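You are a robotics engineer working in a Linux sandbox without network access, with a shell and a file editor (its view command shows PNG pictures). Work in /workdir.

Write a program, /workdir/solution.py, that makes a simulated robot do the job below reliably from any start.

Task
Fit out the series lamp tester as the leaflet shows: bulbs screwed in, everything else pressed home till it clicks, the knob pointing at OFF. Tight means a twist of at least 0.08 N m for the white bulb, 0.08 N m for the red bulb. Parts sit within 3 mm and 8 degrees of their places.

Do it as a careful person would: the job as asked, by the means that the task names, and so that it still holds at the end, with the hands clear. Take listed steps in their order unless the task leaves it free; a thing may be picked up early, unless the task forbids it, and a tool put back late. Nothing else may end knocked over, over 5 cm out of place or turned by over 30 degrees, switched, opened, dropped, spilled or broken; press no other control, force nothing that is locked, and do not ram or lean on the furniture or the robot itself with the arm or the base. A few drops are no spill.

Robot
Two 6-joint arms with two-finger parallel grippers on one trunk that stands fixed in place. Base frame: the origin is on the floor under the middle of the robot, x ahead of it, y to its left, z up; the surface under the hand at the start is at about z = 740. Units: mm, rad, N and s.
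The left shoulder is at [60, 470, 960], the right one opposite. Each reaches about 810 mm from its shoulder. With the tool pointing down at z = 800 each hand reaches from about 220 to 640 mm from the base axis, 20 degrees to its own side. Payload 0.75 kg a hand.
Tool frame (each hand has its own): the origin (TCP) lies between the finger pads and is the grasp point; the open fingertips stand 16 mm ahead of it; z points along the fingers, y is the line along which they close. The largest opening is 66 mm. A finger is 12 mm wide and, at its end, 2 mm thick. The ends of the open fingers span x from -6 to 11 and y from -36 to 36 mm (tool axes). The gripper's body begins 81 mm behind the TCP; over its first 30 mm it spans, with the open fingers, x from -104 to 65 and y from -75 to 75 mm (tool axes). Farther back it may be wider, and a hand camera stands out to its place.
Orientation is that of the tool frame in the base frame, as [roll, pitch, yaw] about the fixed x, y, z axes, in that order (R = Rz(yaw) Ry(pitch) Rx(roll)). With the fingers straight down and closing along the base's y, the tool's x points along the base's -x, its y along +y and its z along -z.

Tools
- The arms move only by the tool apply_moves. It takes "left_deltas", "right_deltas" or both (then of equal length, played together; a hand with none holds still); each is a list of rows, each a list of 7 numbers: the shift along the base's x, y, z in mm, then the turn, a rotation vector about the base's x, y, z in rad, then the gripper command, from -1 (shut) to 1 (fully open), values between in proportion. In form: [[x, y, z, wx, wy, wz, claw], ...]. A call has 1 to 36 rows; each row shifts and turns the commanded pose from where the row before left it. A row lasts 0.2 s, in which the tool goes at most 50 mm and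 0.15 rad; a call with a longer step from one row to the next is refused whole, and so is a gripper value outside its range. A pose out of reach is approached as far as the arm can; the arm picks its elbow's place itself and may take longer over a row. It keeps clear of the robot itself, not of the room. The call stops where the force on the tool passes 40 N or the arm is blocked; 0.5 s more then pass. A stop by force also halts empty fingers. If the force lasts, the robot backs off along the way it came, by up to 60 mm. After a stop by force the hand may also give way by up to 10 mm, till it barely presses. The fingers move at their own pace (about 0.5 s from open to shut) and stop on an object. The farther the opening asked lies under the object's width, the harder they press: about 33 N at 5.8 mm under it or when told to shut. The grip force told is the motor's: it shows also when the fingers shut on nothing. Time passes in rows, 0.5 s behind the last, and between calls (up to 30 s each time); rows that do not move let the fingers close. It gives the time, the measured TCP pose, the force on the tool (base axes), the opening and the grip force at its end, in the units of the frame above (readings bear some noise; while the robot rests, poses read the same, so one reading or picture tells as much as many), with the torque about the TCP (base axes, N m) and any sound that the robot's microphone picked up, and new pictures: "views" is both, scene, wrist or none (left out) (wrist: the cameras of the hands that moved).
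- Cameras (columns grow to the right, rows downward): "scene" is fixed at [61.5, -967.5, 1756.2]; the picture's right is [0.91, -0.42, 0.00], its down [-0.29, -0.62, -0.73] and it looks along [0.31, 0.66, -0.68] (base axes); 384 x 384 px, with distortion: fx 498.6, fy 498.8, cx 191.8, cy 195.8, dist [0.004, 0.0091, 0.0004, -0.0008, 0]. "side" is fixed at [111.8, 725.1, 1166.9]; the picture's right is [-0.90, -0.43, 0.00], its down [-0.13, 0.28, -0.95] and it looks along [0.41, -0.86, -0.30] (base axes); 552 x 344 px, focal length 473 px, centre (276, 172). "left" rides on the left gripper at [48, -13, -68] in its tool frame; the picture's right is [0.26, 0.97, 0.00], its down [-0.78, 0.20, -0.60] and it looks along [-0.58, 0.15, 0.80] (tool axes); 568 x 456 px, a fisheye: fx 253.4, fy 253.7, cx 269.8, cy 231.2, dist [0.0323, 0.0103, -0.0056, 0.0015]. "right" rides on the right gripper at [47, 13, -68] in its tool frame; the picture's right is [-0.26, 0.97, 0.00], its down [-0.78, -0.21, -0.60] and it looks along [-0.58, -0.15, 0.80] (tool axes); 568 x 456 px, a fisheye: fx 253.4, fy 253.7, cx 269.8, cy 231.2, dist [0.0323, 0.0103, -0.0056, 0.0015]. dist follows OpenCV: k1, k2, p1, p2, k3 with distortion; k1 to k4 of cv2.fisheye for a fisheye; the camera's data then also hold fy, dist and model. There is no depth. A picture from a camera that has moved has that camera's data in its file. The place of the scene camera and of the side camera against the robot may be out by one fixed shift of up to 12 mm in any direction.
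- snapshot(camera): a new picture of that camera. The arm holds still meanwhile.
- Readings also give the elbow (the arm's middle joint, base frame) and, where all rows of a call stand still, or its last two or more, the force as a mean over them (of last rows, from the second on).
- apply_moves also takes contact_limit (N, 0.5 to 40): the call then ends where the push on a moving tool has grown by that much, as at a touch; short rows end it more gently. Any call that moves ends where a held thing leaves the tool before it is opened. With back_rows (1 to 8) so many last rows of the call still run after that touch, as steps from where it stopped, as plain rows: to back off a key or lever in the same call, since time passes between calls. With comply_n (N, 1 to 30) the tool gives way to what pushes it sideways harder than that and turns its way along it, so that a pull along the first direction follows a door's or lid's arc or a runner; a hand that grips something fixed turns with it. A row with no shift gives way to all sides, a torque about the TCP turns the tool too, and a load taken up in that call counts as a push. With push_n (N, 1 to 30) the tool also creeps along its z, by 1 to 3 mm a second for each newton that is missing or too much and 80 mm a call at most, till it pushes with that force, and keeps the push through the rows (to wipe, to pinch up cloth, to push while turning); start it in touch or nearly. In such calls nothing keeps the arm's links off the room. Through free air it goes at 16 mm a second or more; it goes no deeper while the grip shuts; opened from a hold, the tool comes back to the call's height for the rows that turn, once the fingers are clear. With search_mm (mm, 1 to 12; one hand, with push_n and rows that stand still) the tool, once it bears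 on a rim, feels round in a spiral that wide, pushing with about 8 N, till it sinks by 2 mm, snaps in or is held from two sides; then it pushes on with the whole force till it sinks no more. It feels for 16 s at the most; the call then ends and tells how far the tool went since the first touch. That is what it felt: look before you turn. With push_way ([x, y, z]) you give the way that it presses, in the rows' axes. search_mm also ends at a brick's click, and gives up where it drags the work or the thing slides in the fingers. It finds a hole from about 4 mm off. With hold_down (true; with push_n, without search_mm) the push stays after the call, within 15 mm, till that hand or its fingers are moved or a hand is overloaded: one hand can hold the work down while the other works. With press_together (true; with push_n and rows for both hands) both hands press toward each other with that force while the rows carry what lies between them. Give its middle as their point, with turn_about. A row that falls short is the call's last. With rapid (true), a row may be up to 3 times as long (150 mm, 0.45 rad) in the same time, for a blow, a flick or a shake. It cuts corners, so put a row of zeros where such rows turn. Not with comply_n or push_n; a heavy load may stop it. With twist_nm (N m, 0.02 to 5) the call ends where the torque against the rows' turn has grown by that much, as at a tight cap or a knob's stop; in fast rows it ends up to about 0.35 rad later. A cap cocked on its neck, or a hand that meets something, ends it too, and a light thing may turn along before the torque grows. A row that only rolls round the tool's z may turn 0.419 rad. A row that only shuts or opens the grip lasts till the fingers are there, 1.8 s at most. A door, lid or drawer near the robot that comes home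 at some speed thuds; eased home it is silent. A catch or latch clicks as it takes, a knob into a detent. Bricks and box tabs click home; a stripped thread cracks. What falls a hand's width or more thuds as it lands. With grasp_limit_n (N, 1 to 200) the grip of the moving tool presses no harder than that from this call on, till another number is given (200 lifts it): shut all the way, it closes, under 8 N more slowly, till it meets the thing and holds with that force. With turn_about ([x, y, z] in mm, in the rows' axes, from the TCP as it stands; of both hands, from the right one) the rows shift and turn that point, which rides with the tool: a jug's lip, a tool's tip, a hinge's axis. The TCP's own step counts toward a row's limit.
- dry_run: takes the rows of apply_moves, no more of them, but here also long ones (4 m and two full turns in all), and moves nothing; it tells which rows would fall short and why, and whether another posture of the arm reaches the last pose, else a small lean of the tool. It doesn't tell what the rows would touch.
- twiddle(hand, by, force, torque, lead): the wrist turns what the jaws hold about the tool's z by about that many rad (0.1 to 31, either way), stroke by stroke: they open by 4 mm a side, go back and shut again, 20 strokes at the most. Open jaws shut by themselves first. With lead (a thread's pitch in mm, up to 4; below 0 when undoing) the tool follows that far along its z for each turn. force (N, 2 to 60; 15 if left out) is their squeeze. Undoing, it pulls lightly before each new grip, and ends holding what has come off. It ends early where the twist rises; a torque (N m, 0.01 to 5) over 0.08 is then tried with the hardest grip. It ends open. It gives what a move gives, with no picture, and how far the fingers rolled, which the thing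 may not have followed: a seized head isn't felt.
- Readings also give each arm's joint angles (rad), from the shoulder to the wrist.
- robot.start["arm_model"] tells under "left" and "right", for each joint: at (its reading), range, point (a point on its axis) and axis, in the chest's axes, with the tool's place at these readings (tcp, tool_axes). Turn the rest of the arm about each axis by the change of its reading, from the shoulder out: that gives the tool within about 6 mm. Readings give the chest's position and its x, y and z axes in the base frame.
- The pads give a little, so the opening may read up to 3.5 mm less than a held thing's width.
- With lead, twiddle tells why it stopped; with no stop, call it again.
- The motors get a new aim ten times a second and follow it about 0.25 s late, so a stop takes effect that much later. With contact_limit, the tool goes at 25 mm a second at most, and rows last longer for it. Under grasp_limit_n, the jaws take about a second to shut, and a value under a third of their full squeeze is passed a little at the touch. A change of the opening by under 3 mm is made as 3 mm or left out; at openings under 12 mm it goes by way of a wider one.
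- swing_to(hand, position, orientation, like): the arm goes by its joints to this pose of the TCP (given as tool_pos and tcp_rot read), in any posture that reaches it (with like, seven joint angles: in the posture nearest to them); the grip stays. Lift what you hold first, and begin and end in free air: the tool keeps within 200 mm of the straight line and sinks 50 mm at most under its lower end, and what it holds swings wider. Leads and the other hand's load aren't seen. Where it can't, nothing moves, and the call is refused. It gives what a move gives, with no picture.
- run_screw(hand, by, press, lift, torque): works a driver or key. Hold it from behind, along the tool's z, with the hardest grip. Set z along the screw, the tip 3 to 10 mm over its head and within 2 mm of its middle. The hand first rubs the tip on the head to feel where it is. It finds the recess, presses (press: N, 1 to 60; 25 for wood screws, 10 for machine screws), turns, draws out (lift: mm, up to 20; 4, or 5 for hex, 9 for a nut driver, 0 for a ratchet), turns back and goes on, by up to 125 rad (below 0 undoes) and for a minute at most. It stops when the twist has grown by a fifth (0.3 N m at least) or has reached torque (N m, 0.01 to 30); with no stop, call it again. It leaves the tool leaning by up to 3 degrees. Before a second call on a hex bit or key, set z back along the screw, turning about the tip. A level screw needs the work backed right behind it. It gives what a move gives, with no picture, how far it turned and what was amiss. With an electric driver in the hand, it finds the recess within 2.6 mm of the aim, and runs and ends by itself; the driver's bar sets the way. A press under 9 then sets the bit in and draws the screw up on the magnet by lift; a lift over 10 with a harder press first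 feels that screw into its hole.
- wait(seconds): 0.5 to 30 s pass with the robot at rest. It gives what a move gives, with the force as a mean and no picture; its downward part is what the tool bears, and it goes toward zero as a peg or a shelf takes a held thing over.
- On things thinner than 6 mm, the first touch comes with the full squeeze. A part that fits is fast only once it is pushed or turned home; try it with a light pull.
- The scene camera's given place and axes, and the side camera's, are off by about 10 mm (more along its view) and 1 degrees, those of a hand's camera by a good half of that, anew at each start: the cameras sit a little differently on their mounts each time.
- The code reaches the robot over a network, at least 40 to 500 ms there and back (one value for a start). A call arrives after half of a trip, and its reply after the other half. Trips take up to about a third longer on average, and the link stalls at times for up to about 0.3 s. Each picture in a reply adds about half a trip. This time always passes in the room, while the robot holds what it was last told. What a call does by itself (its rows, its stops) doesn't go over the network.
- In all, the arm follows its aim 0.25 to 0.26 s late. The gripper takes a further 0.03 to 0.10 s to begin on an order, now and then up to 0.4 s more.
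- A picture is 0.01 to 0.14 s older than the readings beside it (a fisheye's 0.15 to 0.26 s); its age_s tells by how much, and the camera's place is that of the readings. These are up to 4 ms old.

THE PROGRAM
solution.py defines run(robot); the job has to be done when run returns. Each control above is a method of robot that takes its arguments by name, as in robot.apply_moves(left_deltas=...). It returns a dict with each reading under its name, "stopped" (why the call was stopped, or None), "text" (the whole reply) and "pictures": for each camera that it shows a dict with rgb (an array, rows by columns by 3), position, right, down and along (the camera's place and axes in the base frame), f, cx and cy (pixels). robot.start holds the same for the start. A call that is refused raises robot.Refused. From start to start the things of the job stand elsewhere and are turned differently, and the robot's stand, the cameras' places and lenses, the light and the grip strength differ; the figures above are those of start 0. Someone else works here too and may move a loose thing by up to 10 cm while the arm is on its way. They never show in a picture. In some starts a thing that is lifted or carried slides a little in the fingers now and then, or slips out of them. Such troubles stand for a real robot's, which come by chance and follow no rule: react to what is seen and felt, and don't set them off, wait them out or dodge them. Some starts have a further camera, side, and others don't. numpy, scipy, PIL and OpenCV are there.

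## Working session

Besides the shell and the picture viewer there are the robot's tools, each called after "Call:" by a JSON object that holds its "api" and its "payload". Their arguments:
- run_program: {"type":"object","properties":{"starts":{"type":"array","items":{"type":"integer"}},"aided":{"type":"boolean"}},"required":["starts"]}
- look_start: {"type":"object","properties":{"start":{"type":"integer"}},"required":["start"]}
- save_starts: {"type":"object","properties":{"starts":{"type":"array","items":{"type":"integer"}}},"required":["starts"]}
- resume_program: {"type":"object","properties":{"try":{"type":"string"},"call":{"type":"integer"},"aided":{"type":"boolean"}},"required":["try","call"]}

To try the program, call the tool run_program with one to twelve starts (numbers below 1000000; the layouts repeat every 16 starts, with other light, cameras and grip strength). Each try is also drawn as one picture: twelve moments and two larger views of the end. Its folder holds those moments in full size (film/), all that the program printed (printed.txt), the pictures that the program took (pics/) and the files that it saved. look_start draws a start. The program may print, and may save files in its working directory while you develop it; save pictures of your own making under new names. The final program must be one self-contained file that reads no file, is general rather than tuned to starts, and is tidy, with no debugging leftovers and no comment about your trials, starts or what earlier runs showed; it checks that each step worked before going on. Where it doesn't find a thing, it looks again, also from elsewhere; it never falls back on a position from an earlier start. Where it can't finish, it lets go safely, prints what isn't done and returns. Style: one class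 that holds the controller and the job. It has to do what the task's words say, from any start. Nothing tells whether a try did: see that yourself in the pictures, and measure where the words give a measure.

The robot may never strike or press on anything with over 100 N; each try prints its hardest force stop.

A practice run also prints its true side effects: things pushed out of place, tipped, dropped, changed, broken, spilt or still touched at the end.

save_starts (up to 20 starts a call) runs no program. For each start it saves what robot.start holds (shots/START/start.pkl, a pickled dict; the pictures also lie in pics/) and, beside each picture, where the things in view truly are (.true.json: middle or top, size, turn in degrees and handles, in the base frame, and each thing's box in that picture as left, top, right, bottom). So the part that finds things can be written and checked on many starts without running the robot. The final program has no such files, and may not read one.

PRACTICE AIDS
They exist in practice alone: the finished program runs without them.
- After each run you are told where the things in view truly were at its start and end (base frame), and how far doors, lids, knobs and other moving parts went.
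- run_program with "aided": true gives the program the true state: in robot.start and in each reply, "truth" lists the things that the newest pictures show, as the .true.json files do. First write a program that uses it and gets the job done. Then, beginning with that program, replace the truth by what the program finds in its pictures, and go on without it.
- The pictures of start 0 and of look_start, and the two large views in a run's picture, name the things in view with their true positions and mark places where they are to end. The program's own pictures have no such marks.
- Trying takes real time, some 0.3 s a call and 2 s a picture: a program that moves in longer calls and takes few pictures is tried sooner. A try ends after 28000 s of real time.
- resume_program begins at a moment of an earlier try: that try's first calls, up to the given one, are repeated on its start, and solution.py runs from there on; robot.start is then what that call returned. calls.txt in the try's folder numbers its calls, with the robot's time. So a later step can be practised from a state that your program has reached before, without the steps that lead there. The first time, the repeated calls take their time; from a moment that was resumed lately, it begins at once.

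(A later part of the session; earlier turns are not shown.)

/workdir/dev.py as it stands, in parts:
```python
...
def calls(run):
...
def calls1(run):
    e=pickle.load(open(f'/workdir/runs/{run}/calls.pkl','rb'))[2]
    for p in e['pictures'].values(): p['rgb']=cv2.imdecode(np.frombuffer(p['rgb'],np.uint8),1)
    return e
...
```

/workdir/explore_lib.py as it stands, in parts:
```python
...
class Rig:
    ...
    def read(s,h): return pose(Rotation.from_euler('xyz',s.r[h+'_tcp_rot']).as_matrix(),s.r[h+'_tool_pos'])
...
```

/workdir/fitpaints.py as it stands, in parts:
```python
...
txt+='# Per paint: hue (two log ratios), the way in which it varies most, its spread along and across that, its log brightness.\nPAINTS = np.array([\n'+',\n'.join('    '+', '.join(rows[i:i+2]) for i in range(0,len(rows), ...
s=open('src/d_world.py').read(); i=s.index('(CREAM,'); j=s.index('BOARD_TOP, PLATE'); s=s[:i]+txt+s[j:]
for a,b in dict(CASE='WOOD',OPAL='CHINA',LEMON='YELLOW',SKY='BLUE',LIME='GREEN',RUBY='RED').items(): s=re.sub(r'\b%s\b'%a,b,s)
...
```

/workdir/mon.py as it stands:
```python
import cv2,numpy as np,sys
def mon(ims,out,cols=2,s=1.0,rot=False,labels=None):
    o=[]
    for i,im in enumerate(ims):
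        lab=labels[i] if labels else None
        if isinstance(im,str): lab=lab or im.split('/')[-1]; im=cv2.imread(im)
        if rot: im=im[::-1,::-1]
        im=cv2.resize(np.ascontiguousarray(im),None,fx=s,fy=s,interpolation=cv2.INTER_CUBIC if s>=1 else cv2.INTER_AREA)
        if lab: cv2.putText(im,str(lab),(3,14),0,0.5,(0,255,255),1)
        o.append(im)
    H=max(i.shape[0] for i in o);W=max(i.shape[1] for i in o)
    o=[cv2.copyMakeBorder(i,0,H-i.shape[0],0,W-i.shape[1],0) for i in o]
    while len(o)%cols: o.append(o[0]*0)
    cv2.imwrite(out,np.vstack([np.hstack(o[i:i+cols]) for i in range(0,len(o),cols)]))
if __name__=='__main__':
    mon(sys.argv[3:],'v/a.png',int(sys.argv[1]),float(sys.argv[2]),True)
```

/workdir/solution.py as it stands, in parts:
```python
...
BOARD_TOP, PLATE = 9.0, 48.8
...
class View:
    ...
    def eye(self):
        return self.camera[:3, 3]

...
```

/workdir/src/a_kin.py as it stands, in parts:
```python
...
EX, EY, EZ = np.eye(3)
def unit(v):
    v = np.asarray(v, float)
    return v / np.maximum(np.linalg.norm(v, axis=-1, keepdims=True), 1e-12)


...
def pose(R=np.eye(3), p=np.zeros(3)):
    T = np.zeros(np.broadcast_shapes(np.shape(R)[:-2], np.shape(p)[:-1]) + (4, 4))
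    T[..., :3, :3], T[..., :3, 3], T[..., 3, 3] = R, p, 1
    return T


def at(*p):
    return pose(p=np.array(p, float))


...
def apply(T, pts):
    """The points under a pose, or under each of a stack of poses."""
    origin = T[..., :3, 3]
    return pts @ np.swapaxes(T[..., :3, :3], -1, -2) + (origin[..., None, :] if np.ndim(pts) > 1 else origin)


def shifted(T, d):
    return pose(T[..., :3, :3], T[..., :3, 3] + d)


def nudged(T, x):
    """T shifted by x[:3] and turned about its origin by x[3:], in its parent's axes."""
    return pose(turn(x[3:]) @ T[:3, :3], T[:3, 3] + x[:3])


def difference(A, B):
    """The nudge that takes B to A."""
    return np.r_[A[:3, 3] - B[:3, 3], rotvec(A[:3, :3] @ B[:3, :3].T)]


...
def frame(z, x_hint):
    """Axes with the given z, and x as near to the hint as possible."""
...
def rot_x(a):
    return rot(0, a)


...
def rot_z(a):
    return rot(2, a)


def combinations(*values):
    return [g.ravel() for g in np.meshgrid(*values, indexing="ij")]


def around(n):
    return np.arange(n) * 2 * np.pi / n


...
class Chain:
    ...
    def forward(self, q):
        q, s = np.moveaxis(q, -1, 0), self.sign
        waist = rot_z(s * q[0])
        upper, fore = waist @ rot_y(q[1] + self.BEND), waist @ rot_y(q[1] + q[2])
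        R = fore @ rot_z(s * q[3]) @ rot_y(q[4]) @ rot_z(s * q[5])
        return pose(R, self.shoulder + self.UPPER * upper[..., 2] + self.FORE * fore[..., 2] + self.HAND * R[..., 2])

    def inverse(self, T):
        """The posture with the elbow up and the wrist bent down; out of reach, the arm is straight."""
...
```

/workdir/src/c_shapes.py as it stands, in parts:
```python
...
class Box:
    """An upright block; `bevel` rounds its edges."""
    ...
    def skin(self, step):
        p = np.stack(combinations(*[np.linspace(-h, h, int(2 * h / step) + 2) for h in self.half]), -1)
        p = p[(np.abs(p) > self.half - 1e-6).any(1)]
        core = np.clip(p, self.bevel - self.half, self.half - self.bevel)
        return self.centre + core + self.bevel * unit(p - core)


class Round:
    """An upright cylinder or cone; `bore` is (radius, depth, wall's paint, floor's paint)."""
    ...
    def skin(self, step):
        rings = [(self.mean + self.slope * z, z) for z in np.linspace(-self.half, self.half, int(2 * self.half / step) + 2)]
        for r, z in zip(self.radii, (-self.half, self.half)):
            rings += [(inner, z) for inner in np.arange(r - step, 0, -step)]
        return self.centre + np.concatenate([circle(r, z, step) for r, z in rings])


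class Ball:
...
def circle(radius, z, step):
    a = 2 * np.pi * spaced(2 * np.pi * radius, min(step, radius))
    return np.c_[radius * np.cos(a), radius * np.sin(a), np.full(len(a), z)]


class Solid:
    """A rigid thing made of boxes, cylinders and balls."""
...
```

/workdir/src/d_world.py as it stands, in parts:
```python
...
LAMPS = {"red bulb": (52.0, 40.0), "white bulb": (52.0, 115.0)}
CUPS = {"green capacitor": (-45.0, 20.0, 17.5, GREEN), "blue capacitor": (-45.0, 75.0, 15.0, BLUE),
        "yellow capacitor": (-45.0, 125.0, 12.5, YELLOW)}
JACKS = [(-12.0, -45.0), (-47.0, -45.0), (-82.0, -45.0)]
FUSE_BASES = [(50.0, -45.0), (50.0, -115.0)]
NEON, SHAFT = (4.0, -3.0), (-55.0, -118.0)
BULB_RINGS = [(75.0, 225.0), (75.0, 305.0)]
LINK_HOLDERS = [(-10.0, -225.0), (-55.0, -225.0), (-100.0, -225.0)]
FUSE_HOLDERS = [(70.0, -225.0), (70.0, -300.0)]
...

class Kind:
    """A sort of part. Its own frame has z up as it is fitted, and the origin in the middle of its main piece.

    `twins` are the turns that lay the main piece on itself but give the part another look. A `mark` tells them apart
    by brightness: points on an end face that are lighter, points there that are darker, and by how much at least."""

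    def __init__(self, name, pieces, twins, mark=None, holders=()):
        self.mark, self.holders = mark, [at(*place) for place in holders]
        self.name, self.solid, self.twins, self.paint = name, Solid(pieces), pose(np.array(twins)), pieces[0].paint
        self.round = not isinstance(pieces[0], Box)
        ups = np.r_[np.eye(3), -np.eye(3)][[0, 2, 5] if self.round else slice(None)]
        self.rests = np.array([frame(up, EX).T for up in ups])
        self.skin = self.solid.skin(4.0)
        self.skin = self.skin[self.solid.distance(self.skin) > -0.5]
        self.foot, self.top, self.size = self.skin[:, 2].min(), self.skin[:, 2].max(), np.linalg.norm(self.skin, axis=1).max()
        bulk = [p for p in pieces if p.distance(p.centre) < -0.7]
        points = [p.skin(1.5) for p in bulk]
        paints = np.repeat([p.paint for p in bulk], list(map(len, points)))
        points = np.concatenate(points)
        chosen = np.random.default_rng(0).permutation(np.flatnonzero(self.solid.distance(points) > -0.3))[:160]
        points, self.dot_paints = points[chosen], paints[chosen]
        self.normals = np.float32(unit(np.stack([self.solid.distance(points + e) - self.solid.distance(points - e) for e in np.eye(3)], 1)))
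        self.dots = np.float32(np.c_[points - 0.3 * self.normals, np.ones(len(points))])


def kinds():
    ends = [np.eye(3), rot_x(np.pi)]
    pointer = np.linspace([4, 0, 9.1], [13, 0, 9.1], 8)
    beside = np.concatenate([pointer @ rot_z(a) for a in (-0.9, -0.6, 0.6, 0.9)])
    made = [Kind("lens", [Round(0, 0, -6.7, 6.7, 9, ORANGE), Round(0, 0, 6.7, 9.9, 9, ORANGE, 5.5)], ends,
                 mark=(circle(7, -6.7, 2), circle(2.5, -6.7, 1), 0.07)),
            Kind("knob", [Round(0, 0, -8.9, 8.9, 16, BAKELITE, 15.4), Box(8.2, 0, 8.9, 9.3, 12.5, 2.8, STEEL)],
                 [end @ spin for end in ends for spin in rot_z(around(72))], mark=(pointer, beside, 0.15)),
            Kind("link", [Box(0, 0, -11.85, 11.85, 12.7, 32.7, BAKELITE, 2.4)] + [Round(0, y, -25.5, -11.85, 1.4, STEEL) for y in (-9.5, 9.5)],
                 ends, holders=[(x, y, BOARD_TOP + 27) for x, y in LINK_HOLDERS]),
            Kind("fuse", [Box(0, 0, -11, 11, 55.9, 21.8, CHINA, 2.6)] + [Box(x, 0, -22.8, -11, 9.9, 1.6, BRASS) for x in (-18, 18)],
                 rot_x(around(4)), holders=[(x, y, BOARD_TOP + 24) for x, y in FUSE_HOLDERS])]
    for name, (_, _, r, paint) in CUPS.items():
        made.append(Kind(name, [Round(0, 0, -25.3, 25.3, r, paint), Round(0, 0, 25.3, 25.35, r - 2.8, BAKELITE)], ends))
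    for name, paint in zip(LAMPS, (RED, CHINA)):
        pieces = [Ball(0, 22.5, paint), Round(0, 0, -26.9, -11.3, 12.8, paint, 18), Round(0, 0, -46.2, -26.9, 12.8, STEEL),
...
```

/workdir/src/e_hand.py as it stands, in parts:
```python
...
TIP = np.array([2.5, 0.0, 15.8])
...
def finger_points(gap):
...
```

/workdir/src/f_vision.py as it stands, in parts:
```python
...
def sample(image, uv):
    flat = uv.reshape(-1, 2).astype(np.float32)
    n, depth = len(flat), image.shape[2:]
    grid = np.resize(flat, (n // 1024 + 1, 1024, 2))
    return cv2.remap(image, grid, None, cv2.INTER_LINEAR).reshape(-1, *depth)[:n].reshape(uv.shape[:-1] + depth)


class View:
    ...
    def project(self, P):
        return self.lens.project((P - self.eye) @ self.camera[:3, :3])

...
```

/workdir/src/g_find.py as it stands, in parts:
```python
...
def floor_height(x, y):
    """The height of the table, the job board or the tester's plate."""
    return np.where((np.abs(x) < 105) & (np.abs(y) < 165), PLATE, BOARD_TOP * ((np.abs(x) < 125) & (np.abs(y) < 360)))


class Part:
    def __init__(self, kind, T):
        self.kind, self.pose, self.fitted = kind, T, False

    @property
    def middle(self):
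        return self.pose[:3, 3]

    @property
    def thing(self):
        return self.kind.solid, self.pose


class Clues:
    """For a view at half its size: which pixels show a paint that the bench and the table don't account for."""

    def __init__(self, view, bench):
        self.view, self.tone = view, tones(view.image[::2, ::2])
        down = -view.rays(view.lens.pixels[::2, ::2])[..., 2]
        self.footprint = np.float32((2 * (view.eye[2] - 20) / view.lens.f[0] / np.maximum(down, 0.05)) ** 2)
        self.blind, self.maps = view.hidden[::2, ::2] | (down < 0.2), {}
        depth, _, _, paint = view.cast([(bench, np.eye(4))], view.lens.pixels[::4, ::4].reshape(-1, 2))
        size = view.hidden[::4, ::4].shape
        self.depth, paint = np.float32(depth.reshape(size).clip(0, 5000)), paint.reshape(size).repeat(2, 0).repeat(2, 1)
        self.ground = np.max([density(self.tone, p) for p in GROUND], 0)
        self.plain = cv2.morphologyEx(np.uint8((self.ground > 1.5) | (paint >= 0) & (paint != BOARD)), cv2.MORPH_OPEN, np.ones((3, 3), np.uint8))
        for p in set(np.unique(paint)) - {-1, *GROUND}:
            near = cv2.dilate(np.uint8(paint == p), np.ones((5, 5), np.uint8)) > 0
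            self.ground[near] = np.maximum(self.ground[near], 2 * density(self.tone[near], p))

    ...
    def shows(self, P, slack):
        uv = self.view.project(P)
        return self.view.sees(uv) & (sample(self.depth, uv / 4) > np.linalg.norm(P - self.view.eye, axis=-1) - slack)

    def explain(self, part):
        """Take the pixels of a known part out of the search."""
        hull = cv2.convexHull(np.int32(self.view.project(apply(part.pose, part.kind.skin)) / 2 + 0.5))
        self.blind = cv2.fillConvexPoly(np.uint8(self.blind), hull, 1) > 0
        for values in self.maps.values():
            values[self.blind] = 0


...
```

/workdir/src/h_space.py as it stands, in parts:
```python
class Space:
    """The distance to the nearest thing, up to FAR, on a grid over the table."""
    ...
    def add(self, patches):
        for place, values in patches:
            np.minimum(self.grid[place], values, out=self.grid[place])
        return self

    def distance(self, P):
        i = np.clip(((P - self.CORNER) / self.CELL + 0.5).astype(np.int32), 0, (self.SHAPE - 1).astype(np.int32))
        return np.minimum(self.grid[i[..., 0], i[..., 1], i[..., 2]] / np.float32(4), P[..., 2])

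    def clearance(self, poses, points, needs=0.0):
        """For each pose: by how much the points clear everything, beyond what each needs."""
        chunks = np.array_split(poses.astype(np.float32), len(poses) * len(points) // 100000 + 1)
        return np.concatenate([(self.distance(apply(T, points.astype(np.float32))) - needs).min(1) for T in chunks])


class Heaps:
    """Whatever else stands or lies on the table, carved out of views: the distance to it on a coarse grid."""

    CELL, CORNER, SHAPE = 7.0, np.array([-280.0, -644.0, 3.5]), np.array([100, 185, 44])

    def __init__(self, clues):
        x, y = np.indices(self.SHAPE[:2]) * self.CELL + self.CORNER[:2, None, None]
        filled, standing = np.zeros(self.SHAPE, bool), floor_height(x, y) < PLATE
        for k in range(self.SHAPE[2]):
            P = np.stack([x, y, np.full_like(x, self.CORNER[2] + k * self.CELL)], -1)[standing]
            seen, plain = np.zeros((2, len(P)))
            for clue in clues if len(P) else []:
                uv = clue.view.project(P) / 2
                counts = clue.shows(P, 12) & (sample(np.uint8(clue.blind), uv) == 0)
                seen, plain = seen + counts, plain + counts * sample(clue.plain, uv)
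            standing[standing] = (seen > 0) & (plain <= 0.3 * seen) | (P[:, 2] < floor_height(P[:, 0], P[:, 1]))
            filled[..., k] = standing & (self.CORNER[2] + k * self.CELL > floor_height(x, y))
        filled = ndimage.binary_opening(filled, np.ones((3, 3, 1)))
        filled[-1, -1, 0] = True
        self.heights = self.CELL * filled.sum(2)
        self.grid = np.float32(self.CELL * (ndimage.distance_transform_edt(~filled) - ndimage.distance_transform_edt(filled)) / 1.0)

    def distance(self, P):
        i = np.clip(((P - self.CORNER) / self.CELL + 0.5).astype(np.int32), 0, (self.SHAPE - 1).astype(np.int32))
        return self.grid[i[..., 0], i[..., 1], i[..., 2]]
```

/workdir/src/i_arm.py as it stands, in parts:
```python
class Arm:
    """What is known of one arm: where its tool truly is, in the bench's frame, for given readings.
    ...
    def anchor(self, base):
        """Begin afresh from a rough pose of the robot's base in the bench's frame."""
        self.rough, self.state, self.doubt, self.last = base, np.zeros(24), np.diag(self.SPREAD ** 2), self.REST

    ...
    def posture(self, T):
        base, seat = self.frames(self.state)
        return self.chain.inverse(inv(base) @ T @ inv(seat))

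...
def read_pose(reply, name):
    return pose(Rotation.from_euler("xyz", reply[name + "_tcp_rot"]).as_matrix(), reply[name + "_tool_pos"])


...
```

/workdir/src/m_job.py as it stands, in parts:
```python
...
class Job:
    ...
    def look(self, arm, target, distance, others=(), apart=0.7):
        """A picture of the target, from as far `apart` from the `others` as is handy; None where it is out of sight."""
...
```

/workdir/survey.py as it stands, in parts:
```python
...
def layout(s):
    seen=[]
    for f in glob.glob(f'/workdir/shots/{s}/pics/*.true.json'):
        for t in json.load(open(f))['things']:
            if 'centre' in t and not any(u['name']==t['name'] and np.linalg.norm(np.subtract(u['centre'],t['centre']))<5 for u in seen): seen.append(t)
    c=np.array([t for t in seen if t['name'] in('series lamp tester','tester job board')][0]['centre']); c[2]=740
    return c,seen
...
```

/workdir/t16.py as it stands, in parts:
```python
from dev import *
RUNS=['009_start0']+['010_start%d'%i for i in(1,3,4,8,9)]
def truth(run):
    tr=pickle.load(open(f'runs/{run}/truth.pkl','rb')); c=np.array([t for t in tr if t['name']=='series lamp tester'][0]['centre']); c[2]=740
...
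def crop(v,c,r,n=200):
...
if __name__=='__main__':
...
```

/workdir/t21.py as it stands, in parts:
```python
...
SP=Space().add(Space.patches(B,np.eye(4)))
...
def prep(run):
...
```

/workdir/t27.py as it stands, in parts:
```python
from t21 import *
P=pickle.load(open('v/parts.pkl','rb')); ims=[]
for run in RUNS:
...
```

View /workdir/v/a.png

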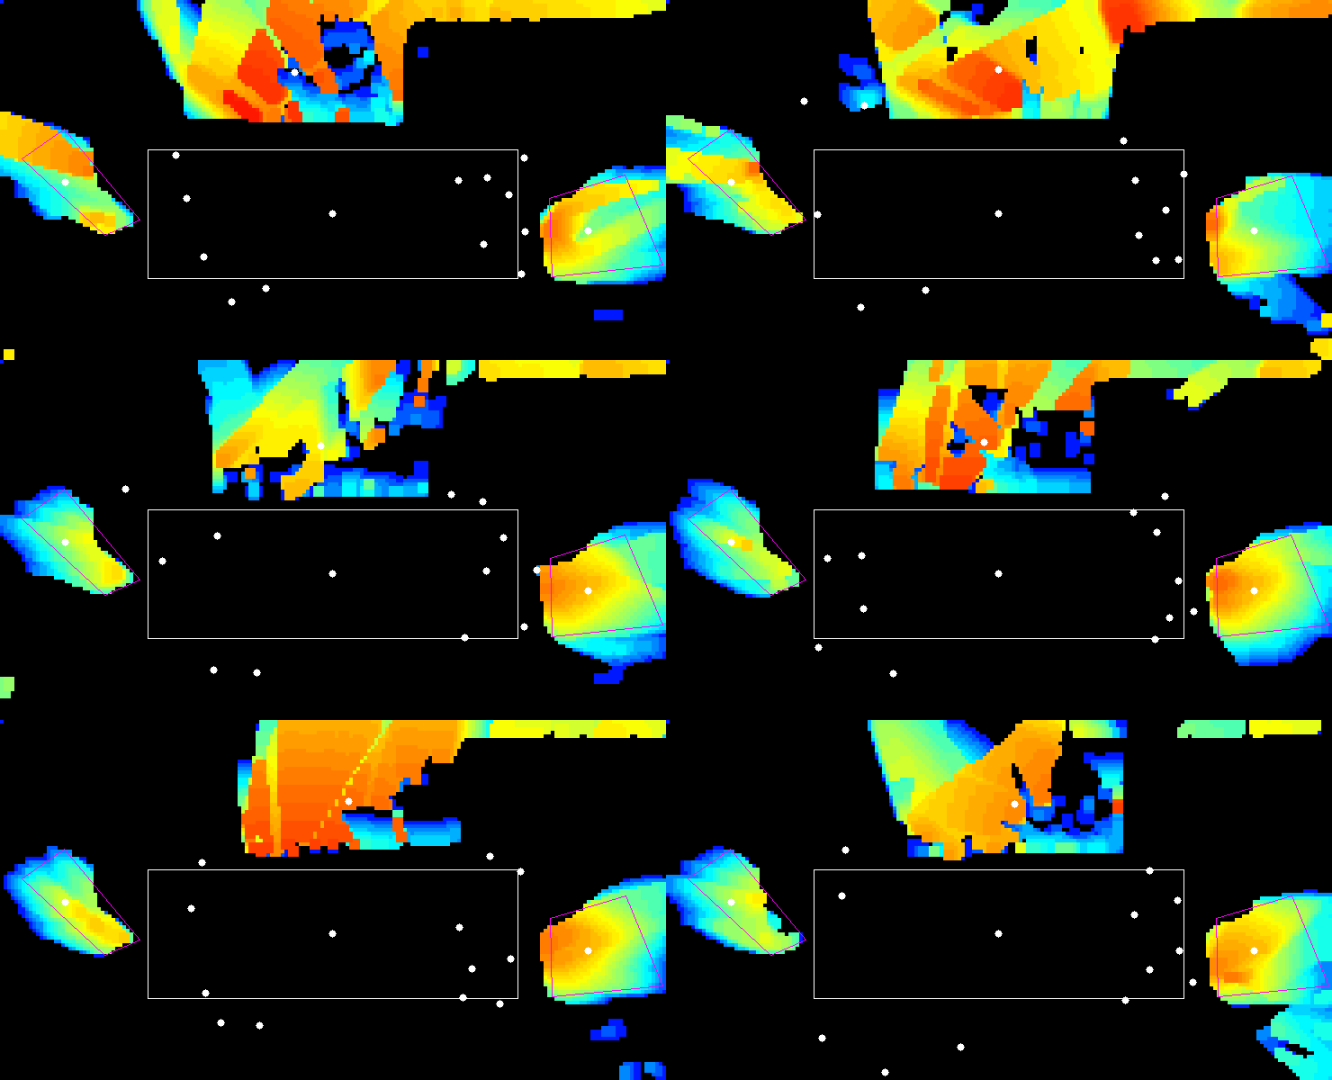

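```bash
cd /workdir; python3 - <<'E'
s=open('src/g_find.py').read()
a=s.index("        self.plain = "); b=s.index("        for p in set(np.unique(paint))")
s=s[:a]+'''        plain = np.uint8(((self.ground > 1.5) | (paint >= 0)) & ~self.blind)
        patches = cv2.connectedComponents(cv2.morphologyEx(plain, cv2.MORPH_OPEN, np.ones((3, 3), np.uint8)))[1]
        near_bench = np.bincount(patches.ravel(), paint.ravel() >= 0) > 20
        self.plain = np.float32(np.where(patches > 0, (near_bench | (np.bincount(patches.ravel()) > 2500))[patches], -1))
'''+s[b:]
open('src/g_find.py','w').write(s)
s=open('src/h_space.py').read()
a=s.index("class Heaps")
s=s[:a]+'''class Heaps:
    """Whatever else stands or lies on the table, carved out of views. Views from above leave its height open, so there
    are two coarse grids of distances: to all that it may fill, and to a mound on its footprint."""

    CELL, CORNER, SHAPE = 7.0, np.array([-280.0, -644.0, 3.5]), np.array([100, 185, 44])

    def __init__(self, clues):
        x, y = np.indices(self.SHAPE[:2]) * self.CELL + self.CORNER[:2, None, None]
        levels, floor = self.CORNER[2] + np.arange(self.SHAPE[2]) * self.CELL, floor_height(x, y)
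        standing, heights = floor < PLATE, np.zeros_like(x)
        for z in levels[levels > BOARD_TOP]:
            P = np.c_[x[standing], y[standing], np.full(standing.sum(), z)]
            plain, other = np.zeros((2, len(P)))
            for clue in clues if len(P) else []:
                uv = clue.view.project(P) / 2
                shown = sample(clue.plain, uv) * (clue.shows(P, 12) & (sample(np.uint8(clue.blind), uv) == 0))
                plain, other = plain + (shown > 0.5), other + (shown < -0.5)
            standing[standing] = (other > 2.5 * plain) | (plain == 0) & (heights[standing] > 0)
            heights[standing] = z + 1
        self.heights = ndimage.grey_closing(ndimage.grey_opening(heights, 3), 7)
        mound = np.minimum(self.heights, 10 + 1.5 * self.CELL * ndimage.distance_transform_edt(self.heights > 0))
        self.most, self.least = (self.field(levels < h[..., None]) for h in (self.heights, mound))

    def field(self, filled):
        filled[-1, -1, 0] = True
        outside, inside = (np.float32(ndimage.distance_transform_edt(cells)) for cells in (~filled, filled))
        return self.CELL * np.where(filled, 0.5 - inside, outside - 0.5)

    def clearance(self, poses, points):
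        """For each pose: the points' least distances from the heaps at their largest and at their smallest."""
        found = []
        for T in np.array_split(np.float32(poses), len(poses) * len(points) // 100000 + 1):
            cells = ((apply(T, np.float32(points)) - self.CORNER) / self.CELL + 0.5).astype(int)
            cells = np.ravel_multi_index(np.moveaxis(cells, -1, 0), self.SHAPE, mode="clip")
            found.append([grid.ravel()[cells].min(1) for grid in (self.most, self.least)])
        return np.concatenate(found, 1)
'''
open('src/h_space.py','w').write(s)
E
python3 t27.py >/dev/null
cat > t28.py <<'E'
from dev import *
TABLE_HEIGHT=740
def jac(ch,q):
    T=ch.forward(q); return np.stack([difference(ch.forward(q+e*1e-5),T) for e in np.eye(6)],1)*1e5
for run in ('010_start1','010_start4'):
    C=calls(run); st=C[0][2]
    for h in('left','right'):
        arm=Arm(h,st); aim=read_pose(st,h); D=[];Tq=[];Q=[]
        for name,kw,r in C[1:]:
            if name=='apply_moves' and h+'_deltas' in kw:
                for row in kw[h+'_deltas']: aim=nudged(aim,np.array(row[:6]))
                q=arm.chain.inverse(read_pose(r,h)); J=jac(arm.chain,q)
                w=np.r_[np.array(r.get(h+'_mean force',r[h+'_contact_force']))/1000,r[h+'_ft_torque']]
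                D.append(arm.chain.inverse(aim)-q); Tq.append(J.T@w); Q.append(q)
        D=np.array(D);Tq=np.array(Tq)
        print(run,h,len(D),'K',np.array([np.polyfit(D[:,j],Tq[:,j],1)[0] for j in range(6)]),'r',np.array([np.corrcoef(D[:,j],Tq[:,j])[0,1] for j in range(6)]),'mean d',D.mean(0)*1000,'sd',D.std(0)*1000,'tau sd',Tq.std(0))
E
python3 t28.py
```

```text
010_start1 left 29 K [-15.42 -27.08  -7.89  -0.74  -3.29   0.31] r [-0.29 -0.7  -0.13 -0.35 -0.12  0.29] mean d [ -1.22 -10.2    6.83  -7.25 -12.15   5.97] sd [ 6.93 14.11 14.22 51.4  19.63 49.64] tau sd [0.37 0.55 0.87 0.11 0.54 0.05]
010_start1 right 31 K [ 10.83  -6.46 -19.03   0.69   1.2    0.41] r [ 0.22 -0.22 -0.39  0.24  0.05  0.35] mean d [  3.83 -15.13  21.3  -20.86 -24.05  18.25] sd [ 7.4  20.9  25.91 37.94 35.18 39.87] tau sd [0.37 0.62 1.27 0.11 0.91 0.05]
010_start4 left 28 K [ -4.92 -12.51   3.33  -1.14  -7.97  -0.07] r [-0.09 -0.5   0.08 -0.24 -0.25 -0.03] mean d [  4.48  -6.26  -1.08 -18.19  -5.56  14.04] sd [ 5.38 20.29 27.52 20.75 28.69 23.45] tau sd [0.3  0.51 1.19 0.1  0.91 0.05]
010_start4 right 30 K [ -6.22  -4.63 -15.52  -0.32  -1.31  -0.25] r [-0.11 -0.17 -0.31 -0.11 -0.04 -0.22] mean d [  2.25  -7.02   6.14  -9.82 -19.45   8.27] sd [ 7.9  17.94 27.19 42.03 29.45 42.98] tau sd [0.47 0.5  1.36 0.12 1.03 0.05]
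```

View /workdir/v/a.png

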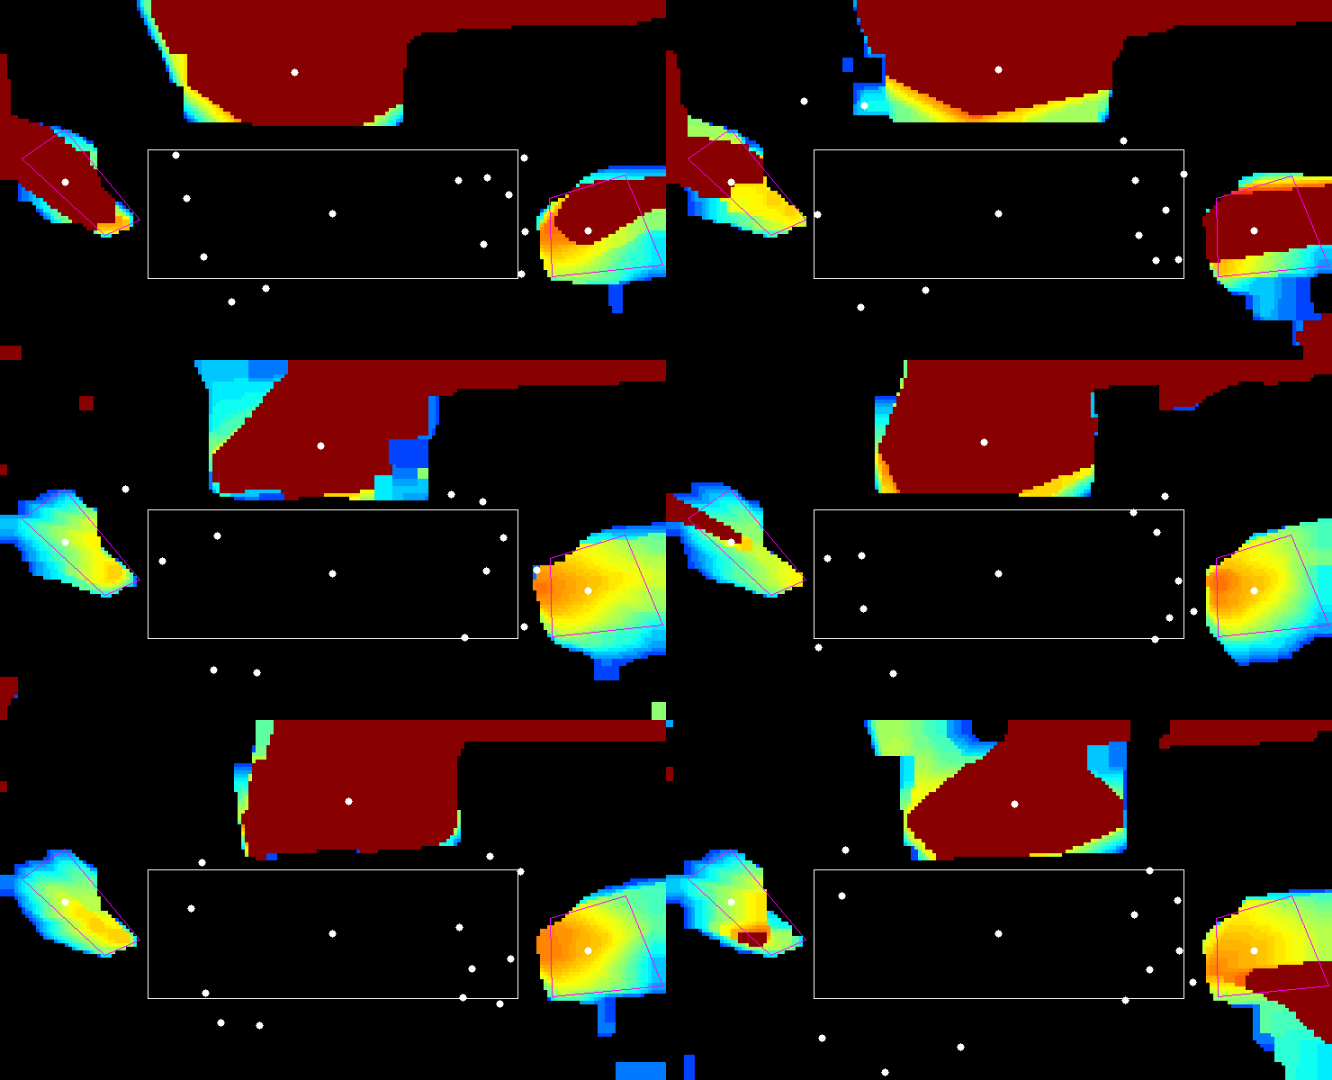

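```bash
cd /workdir; python3 - <<'E'
s=open('src/h_space.py').read()
a=s.index("        self.heights = ndimage"); b=s.index("    def field")
s=s[:a]+'''        heights = ndimage.grey_closing(ndimage.grey_opening(heights, 3), 7)
        inward = self.CELL * ndimage.distance_transform_edt(heights > 0)
        self.most, self.least = (self.field(levels < np.minimum(heights, 5 + slope * inward)[..., None]) for slope in (3.5, 1.3))

'''+s[b:]
s=s.replace("for T in chunks])","for T in chunks])").replace('''    def __init__(self, clues):
        x, y = np.indices(self.SHAPE[:2])''','''    def __init__(self, clues=()):
        x, y = np.indices(self.SHAPE[:2])''').replace("(other > 2.5 * plain) | (plain == 0) & (heights[standing] > 0)","(other > 2.5 * plain) | (plain == 0) & (heights[standing] > 0)")
open('src/h_space.py','w').write(s)

s=open('src/d_world.py').read()
a=s.index("class Kind:")
s=s[:a]+'''class Kind:
    """A sort of part. Its own frame has z up as it is fitted, and the origin in the middle of its main piece.

    spins: in how many turns about z it looks the same.  sockets: its fitted poses.  sink: how far it goes into them.
    pinches: (the axis that the jaws close along, the points that they may hold).  stands: what may be up when it is set down.
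    twins: turns that lay the main piece on itself but give the part another look.  mark: tells twins apart by brightness,
    as points on an end face that are lighter, points that are darker, and by how much at least.  holders: its places on the board."""

    def __init__(self, name, pieces, spins, sockets, sink, pinches, stands, twins, mark=None, holders=()):
        self.name, self.solid, self.paint, self.sink, self.mark = name, Solid(pieces), pieces[0].paint, sink, mark
        self.spins, self.twins, self.pinches = pose(rot_z(around(spins))), pose(np.array(twins)), pinches
        self.sockets, self.holders = ([at(*place) for place in places] for places in (sockets, holders))
        self.round = not isinstance(pieces[0], Box)
        self.rests = np.array([frame(up, EX).T for up in ([EX, EZ, -EZ] if self.round else [EX, EY, EZ, -EZ])])
        self.skin = self.solid.skin(4.0)
        self.skin = self.skin[self.solid.distance(self.skin) > -0.5]
        self.foot, self.top, self.size = self.skin[:, 2].min(), self.skin[:, 2].max(), np.linalg.norm(self.skin, axis=1).max()
        self.stands = [pose(frame(up, EY).T, -(self.skin @ unit(up)).min() * EZ) for up in stands]
        bulk = [piece for piece in pieces if piece.distance(piece.centre) < -0.7]
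        points = [piece.skin(1.5) for piece in bulk]
        paints, points = np.repeat([piece.paint for piece in bulk], list(map(len, points))), np.concatenate(points)
        chosen = np.random.default_rng(0).permutation(np.flatnonzero(self.solid.distance(points) > -0.3))[:160]
        points, self.dot_paints = points[chosen], paints[chosen]
        self.normals = np.float32(unit(np.stack([self.solid.distance(points + e) - self.solid.distance(points - e) for e in np.eye(3)], 1)))
        self.dots = np.float32(np.c_[points - 0.3 * self.normals, np.ones(len(points))])


def kinds():
    """The parts, in the leaflet's order."""
    def grid(x=(0,), y=(0,), z=(0,)):
        return np.stack(combinations(x, y, z), 1)

    ends = [np.eye(3), rot_x(np.pi)]
    pointer = np.linspace([4, 0, 9.1], [13, 0, 9.1], 8)
    beside = np.concatenate([pointer @ rot_z(a) for a in (-0.9, -0.6, 0.6, 0.9)])
    made = [
        Kind("lens", [Round(0, 0, -6.7, 6.7, 9, ORANGE), Round(0, 0, 6.7, 9.9, 9, ORANGE, 5.5)],
             spins=24, sockets=[(*NEON, PLATE + 9.1)], sink=7.1, pinches=[(EY, grid(z=(-1, 2)))], stands=[EZ, EX], twins=ends,
             mark=(circle(7, -6.7, 2), circle(2.5, -6.7, 1), 0.07)),
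        Kind("knob", [Round(0, 0, -8.9, 8.9, 16, BAKELITE, 15.4), Box(8.2, 0, 8.9, 9.3, 12.5, 2.8, STEEL)],
             spins=1, sockets=[(*SHAFT, PLATE + 11.2)], sink=12.1, pinches=[(R @ EY, grid(z=(1,))) for R in rot_z(around(24)[:12])],
             stands=[EZ, EX], twins=[end @ spin for end in ends for spin in rot_z(around(72))], mark=(pointer, beside, 0.15)),
        Kind("link", [Box(0, 0, -11.85, 11.85, 12.7, 32.7, BAKELITE, 2.4)] + [Round(0, y, -25.5, -11.85, 1.4, STEEL) for y in (-9.5, 9.5)],
             spins=2, sockets=[(x, y, PLATE + 27) for x, y in JACKS], sink=14.0,
             pinches=[(EY, grid(z=(-2, 4))), (EX, grid(y=(-7, 0, 7), z=(0, 4)))], stands=[EX, EY, -EZ], twins=ends,
             holders=[(x, y, BOARD_TOP + 27) for x, y in LINK_HOLDERS]),
        Kind("fuse", [Box(0, 0, -11, 11, 55.9, 21.8, CHINA, 2.6)] + [Box(x, 0, -22.8, -11, 9.9, 1.6, BRASS) for x in (-18, 18)],
             spins=2, sockets=[(x, y, PLATE + 26.6) for x, y in FUSE_BASES], sink=12.0,
             pinches=[(EY, grid(x=(-18, -9, 0, 9, 18), z=(0, 4))), (EX, grid(z=(0, 3))), (EZ, grid(y=(-3, 0, 3)))],
             stands=[EX, EY, -EZ], twins=rot_x(around(4)), holders=[(x, y, BOARD_TOP + 24) for x, y in FUSE_HOLDERS])]
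    for name, (x, y, r, paint) in CUPS.items():
        made.append(Kind(name, [Round(0, 0, -25.3, 25.3, r, paint), Round(0, 0, 25.3, 25.35, r - 2.8, BAKELITE)],
                         spins=24, sockets=[(x, y, PLATE + 25.5)], sink=12.8, pinches=[(EY, grid(z=(-10, 0, 8, 16)))],
                         stands=[EZ, EX], twins=ends))
    for (name, place), paint in zip(LAMPS.items(), (RED, CHINA)):
        made.append(Kind(name, [Ball(0, 22.5, paint), Round(0, 0, -26.9, -11.3, 12.8, paint, 18), Round(0, 0, -46.2, -26.9, 12.8, STEEL),
                                Round(0, 0, -51.5, -46.2, 5.7, STEEL, 12.8)],
                         spins=24, sockets=[(*place, PLATE + 66)], sink=10.0, pinches=[(EY, grid())], stands=[(0.978, 0, 0.208)],
                         twins=ends[:1], holders=[(x, y, BOARD_TOP + 51.5) for x, y in BULB_RINGS]))
    return {kind.name: kind for kind in made}
'''
open('src/d_world.py','w').write(s)
s=open('src/g_find.py').read()
a=s.index("class Part:"); b=s.index("class Clues")
s=s[:a]+'''class Part:
    def __init__(self, kind, T):
        self.kind, self.socket = kind, None
        self.put(T)

    def put(self, T):
        self.pose, self.middle, self.thing, self.patches = T, T[:3, 3], (self.kind.solid, T), None


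'''+s[b:]
s=s.replace("class Part:","class Part:\n    \"\"\"A part where it was last seen or left; `socket` is its place once it is fitted.\"\"\"\n")
open('src/g_find.py','w').write(s)
E
cat > src/j_plan.py <<'E'


# ---------------------------------------------------------------- planning grips

ROOM_TO_TAKE, ROOM_TO_LEAVE = 13.0, 8.0


class Grips:
    """The ways to hold a kind of part: the tool's poses in the part's frame, the widths held and the drawbacks."""

    def __init__(self, kind):
        self.groups, poses, widths, drawbacks = {}, [], [], []
        for axis, points in kind.pinches:
            line = np.arange(0, 40, 0.1)
            width = round(2 * line[(kind.solid.distance(points[0] + line[:, None] * axis) > 0).argmax()])
            pitch, flip, depth, k = combinations(around(24), (-1, 1), (9, 3), np.arange(len(points)))
            across = frame(axis, EZ)
            R = across @ rot_z(pitch) @ rot_x(flip * np.pi / 2)
            T = pose(R, points[k] - TIP[0] * R[..., 0] - depth[:, None] * R[..., 2])
            hand = np.r_[finger_points(min(width + ROOM_TO_TAKE, 66))[::2], finger_points(width + 2)[::2]]
            free = kind.solid.distance(apply(T, hand)).min(1) > 0.5
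            poses.append(T[free])
            widths.append(np.full(free.sum(), width))
            drawbacks.append((0.015 * depth + 0.012 * np.hypot(*points[k, :2].T) + 0.002 * np.abs(points[k, 2]) + 0.3 * (width > 50))[free])
        self.poses, self.widths, self.drawbacks = map(np.concatenate, (poses, widths, drawbacks))


def hand_points(arm, width, room, thin=1):
    """Points on a hand that closes on, or opens from, this width, and the clearance that each of them needs."""
    points = np.r_[finger_points(min(width + room, 66)), finger_points(width)[:160:2], arm.body][::thin]
    return points, np.interp(-points[:, 2], [-12, 10, 80], [0.5, 2.0, 7.0])


def hardship(arm, tools, width, room, space, heaps, thin=1):
    """For each pose of the tool: how awkward it is to bring the hand there from above; infinite where it can't be."""
    cost = np.full(len(tools), np.inf)
    points, needs = hand_points(arm, width, room, thin)
    few = points[(points @ np.random.default_rng(0).normal(size=(3, 60))).argmax(0)]
    ok = np.flatnonzero((np.float32(tools[:, 2]) @ np.float32(np.c_[few, np.ones(len(few))].T)).min(1) > 0)
    margin = arm.chain.margin(arm.posture(tools[ok]))
    ok, margin = ok[margin > 0], margin[margin > 0]
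    margin = np.minimum(margin, arm.chain.margin(arm.posture(shifted(tools[ok], 45 * EZ))) + 0.08)
    clear = space.clearance(tools[ok], points, needs)
    most, least = heaps.clearance(tools[ok], points[::2])
    cost[ok] = (2.0 * np.maximum(0.15 - margin, 0) + 0.12 * np.maximum(3 - clear, 0) + 0.012 * np.clip(10 - most, 0, 40)
                + 0.06 * np.maximum(4 - least, 0) + 0.15 * (1 + tools[ok, 2, 2]) + 0.8 * np.abs(tools[ok, 2, 1]))
    cost[ok[(clear < 0) | (margin < 0) | (least < -25)]] = np.inf
    return cost


def site_costs(arms, kind, grips, sites, room, space, heaps, thin=1):
    """By site, arm and grip: the least hardship over the part's like turns, and the turn that gives it."""
    costs = np.full((len(sites), len(arms), len(grips.poses), len(kind.spins)), np.inf, np.float32)
    for width in np.unique(grips.widths):
        chosen = grips.widths == width
        held = kind.spins @ grips.poses[chosen, None]
        for k in range(0, len(sites), 12):
            tools = sites[k:k + 12, None, None] @ held
            level = np.abs(tools[..., 2, 1]) < (0.75 if thin == 1 else 0.1)
            for a, arm in enumerate(arms):
                cost = np.full(level.shape, np.inf)
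                cost[level] = hardship(arm, tools[level], width, room, space, heaps, thin)
                costs[k:k + 12, a, chosen] = cost
    return costs.min(-1), costs.argmin(-1)


def first_move(start, spare, goal, drawbacks):
    """The cheapest way from the start to the goal over spare sites, given costs by (site,) arm and grip.

    Gives its cost and its first move: the arm, the grip and the spare site, or None for the goal."""
    ends, values = np.r_[spare, goal[None]], np.r_[np.full(len(spare), np.inf), 0]
    for _ in range(3):
        onward = (ends + values[:, None, None]).min(0) + drawbacks + 1.0
        values[:-1] = (spare + onward).min((1, 2))
    totals = ends + values[:, None, None] + start + drawbacks + 1.0
    site, arm, grip = np.unravel_index(totals.argmin(), totals.shape)
    return totals.min(), arm, grip, site if site < len(spare) else None
E
python3 - <<'E'
s=open('/workdir/src/h_space.py').read()
s=s.replace(".min(1) for T in chunks])",".min(1) for T in chunks])")
open('/workdir/src/h_space.py','w').write(s)
E
cat > t29.py <<'E'
from t21 import *
TABLE_HEIGHT=740
P=pickle.load(open('v/parts.pkl','rb')); GR={k:Grips(K[k]) for k in K}; print({k:len(g.poses) for k,g in GR.items()})
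for run in [RUNS[int(i)] for i in sys.argv[1:]]:
    V=prep(run); st=calls1(run); arms=[Arm(h,st) for h in('left','right')]
    n,c,t=[e for e in truth(run) if e[0]=='series lamp tester'][0]; o=np.array(t['centre'])-c
    for a in arms: a.anchor(at(*-o))
    C=[Clues(v,B) for h in('left','right') for v in [v for v in V if v.hand==h][4:12 if h=='left' else 10]]
    parts=[Part(K[p[1]],p[2]) for p in P if p[0]==run]
    for p in parts:
        for c in C: c.explain(p)
    H=Heaps(C); fixed=Space(SP.grid).add(Space.patches(Solid([Box(115,0,740,835,200,1400,0)]),at(*-o))); print(run,o)
    for k,kind in K.items():
        for sock in kind.sockets:
            loose=[p for p in parts if p.kind is kind and p.socket is None]
            if not loose: continue
            part=loose[0]; t0=time.time(); sp=Space(fixed.grid)
            for p in parts:
                if p is not part: p.patches=p.patches or Space.patches(*p.thing); sp.add(p.patches)
            g=GR[k]; S,_=site_costs(arms,kind,g,part.pose[None],ROOM_TO_TAKE,sp,H); G,_=site_costs(arms,kind,g,sock[None],ROOM_TO_LEAVE,sp,H)
            spare=np.zeros((0,)+S.shape[1:]); r=first_move(S[0],spare,G[0],g.drawbacks); s='direct %.2f'%r[0]
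            if r[0]>2.4:
                sites=np.array([at(-185,y,0)@pose(R)@T for y in(-200,-70,70,200) for T in kind.stands for R in rot_z(around(1 if len(kind.spins)>2 and T[2,2]>.9 else 12))])
                spare,_=site_costs(arms,kind,g,sites,ROOM_TO_TAKE,sp,H,3); r=first_move(S[0],spare,G[0],g.drawbacks)
                s+=' via %.2f'%r[0]+(' up %s y %d'%(sites[r[3]][2,:3].round(1),sites[r[3]][1,3]) if r[3] is not None else '')
            print('  %-8s'%k[:8],'start',np.isfinite(S[0]).sum(1),'goal',np.isfinite(G[0]).sum(1),'%.2f'%G.min(),s,'LR'[r[1]],'w',g.widths[r[2]],'th %.0f'%np.degrees(np.arccos(-g.poses[r[2]][2,2])),'t %.1f'%(time.time()-t0))
            part.put(sock); part.socket=sock
E
python3 t29.py 0 1 & python3 t29.py 3 > v/o.txt; wait; cat v/o.txt
```

```text
{'lens': 192, 'knob': 1152, 'link': 768, 'fuse': 1320, 'green capacitor': 384, 'blue capacitor': 384, 'yellow capacitor': 384, 'red bulb': 96, 'white bulb': 96}
009_start0 [560. -65. 740.]
  lens     start [0 6] goal [ 0 10] 0.23 direct 2.04 R w 18 th 15 t 0.3
  knob     start [  0 125] goal [  0 157] 0.00 direct 1.20 R w 31 th 0 t 0.1
  link     start [  0 102] goal [  0 222] 0.01 direct 1.16 R w 13 th 15 t 0.1
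  link     start [ 0 34] goal [  0 274] 0.00 direct inf via 3.68 up [ 0.  0. -1.] y -70 R w 33 th 135 t 1.6
  link     start [0 0] goal [  8 274] 0.00 direct inf via inf up [1. 0. 0.] y -200 L w 33 th 90 t 1.6
  fuse     start [ 0 42] goal [ 0 76] 0.02 direct inf via 3.04 up [1. 0. 0.] y -200 R w 22 th 90 t 2.4
  fuse     start [  0 218] goal [  0 204] 0.01 direct 1.16 R w 22 th 15 t 0.1
  green ca start [176   2] goal [ 82 104] 0.01 direct 1.20 L w 35 th 45 t 0.3
  blue cap start [132  58] goal [84 84] 0.02 direct 1.22 L w 30 th 75 t 0.3
  yellow c start [56  0] goal [110  28] 0.01 direct 1.34 L w 25 th 45 t 0.3
  red bulb start [16  0] goal [ 8 16] 0.04 direct inf via 2.45 up [1.  0.  0.2] y 70 L w 45 th 120 t 0.3
  white bu start [28  0] goal [24  0] 0.04 direct 1.15 L w 45 th 60 t 0.1
010_start1 [510.  85. 740.]
  lens     start [ 0 14] goal [12  2] 0.26 direct 1.95 R w 18 th 45 t 0.2
  knob     start [  0 135] goal [ 40 110] 0.01 direct 1.26 R w 31 th 15 t 0.1
  link     start [0 0] goal [192 110] 0.01 direct inf via inf up [1. 0. 0.] y -200 L w 33 th 90 t 0.8
  link     start [0 0] goal [246 166] 0.01 direct inf via inf up [1. 0. 0.] y -200 L w 33 th 90 t 0.8
  link     start [0 0] goal [246 210] 0.00 direct inf via inf up [1. 0. 0.] y -200 L w 33 th 90 t 0.8
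  fuse     start [ 0 84] goal [58  0] 0.02 direct inf via 3.46 up [1. 0. 0.] y -200 R w 22 th 90 t 1.2
  fuse     start [0 8] goal [  0 114] 0.04 direct inf via 3.35 up [0. 1. 0.] y -200 R w 56 th 75 t 1.2
  green ca start [220   0] goal [118  24] 0.00 direct 1.54 L w 35 th 75 t 0.2
  blue cap start [80  0] goal [118   0] 0.00 direct 1.41 L w 30 th 90 t 0.2
  yellow c start [40  0] goal [120   0] 0.00 direct 1.29 L w 25 th 60 t 0.2
  red bulb start [18  0] goal [34  0] 0.01 direct inf via 2.43 up [1.  0.  0.2] y 70 L w 45 th 120 t 0.2
{'lens': 192, 'knob': 1152, 'link': 768, 'fuse': 1320, 'green capacitor': 384, 'blue capacitor': 384, 'yellow capacitor': 384, 'red bulb': 96, 'white bulb': 96}
010_start4 [560.  35. 740.]
  lens     start [ 0 14] goal [8 0] 0.32 direct inf via 3.05 up [0. 0. 1.] y -70 R w 18 th 0 t 0.5
  knob     start [  0 112] goal [  6 109] 0.01 direct 1.29 R w 31 th 15 t 0.1
  link     start [  0 166] goal [ 42 106] 0.11 direct 1.27 R w 33 th 45 t 0.1
  link     start [0 0] goal [126 174] 0.02 direct inf via inf up [1. 0. 0.] y -200 L w 33 th 90 t 1.6
  link     start [0 8] goal [162 240] 0.01 direct 1.86 R w 33 th 90 t 0.1
  fuse     start [ 0 18] goal [0 0] inf direct inf via inf up [1. 0. 0.] y -200 L w 22 th 90 t 2.2
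  fuse     start [0 8] goal [ 0 88] 0.04 direct inf via inf up [1. 0. 0.] y -200 L w 22 th 90 t 2.1
  green ca start [192   0] goal [108  30] 0.01 direct 1.23 L w 35 th 60 t 0.3
  blue cap start [156   0] goal [118   0] 0.00 direct 1.28 L w 30 th 75 t 0.3
  yellow c start [88  0] goal [120   0] 0.00 direct 1.41 L w 25 th 90 t 0.2
  red bulb start [22  0] goal [26  0] 0.03 direct 1.65 L w 45 th 60 t 0.1
  white bu start [6 0] goal [36  0] 0.02 direct inf via 2.61 up [1.  0.  0.2] y 70 L w 45 th 120 t 0.3
```

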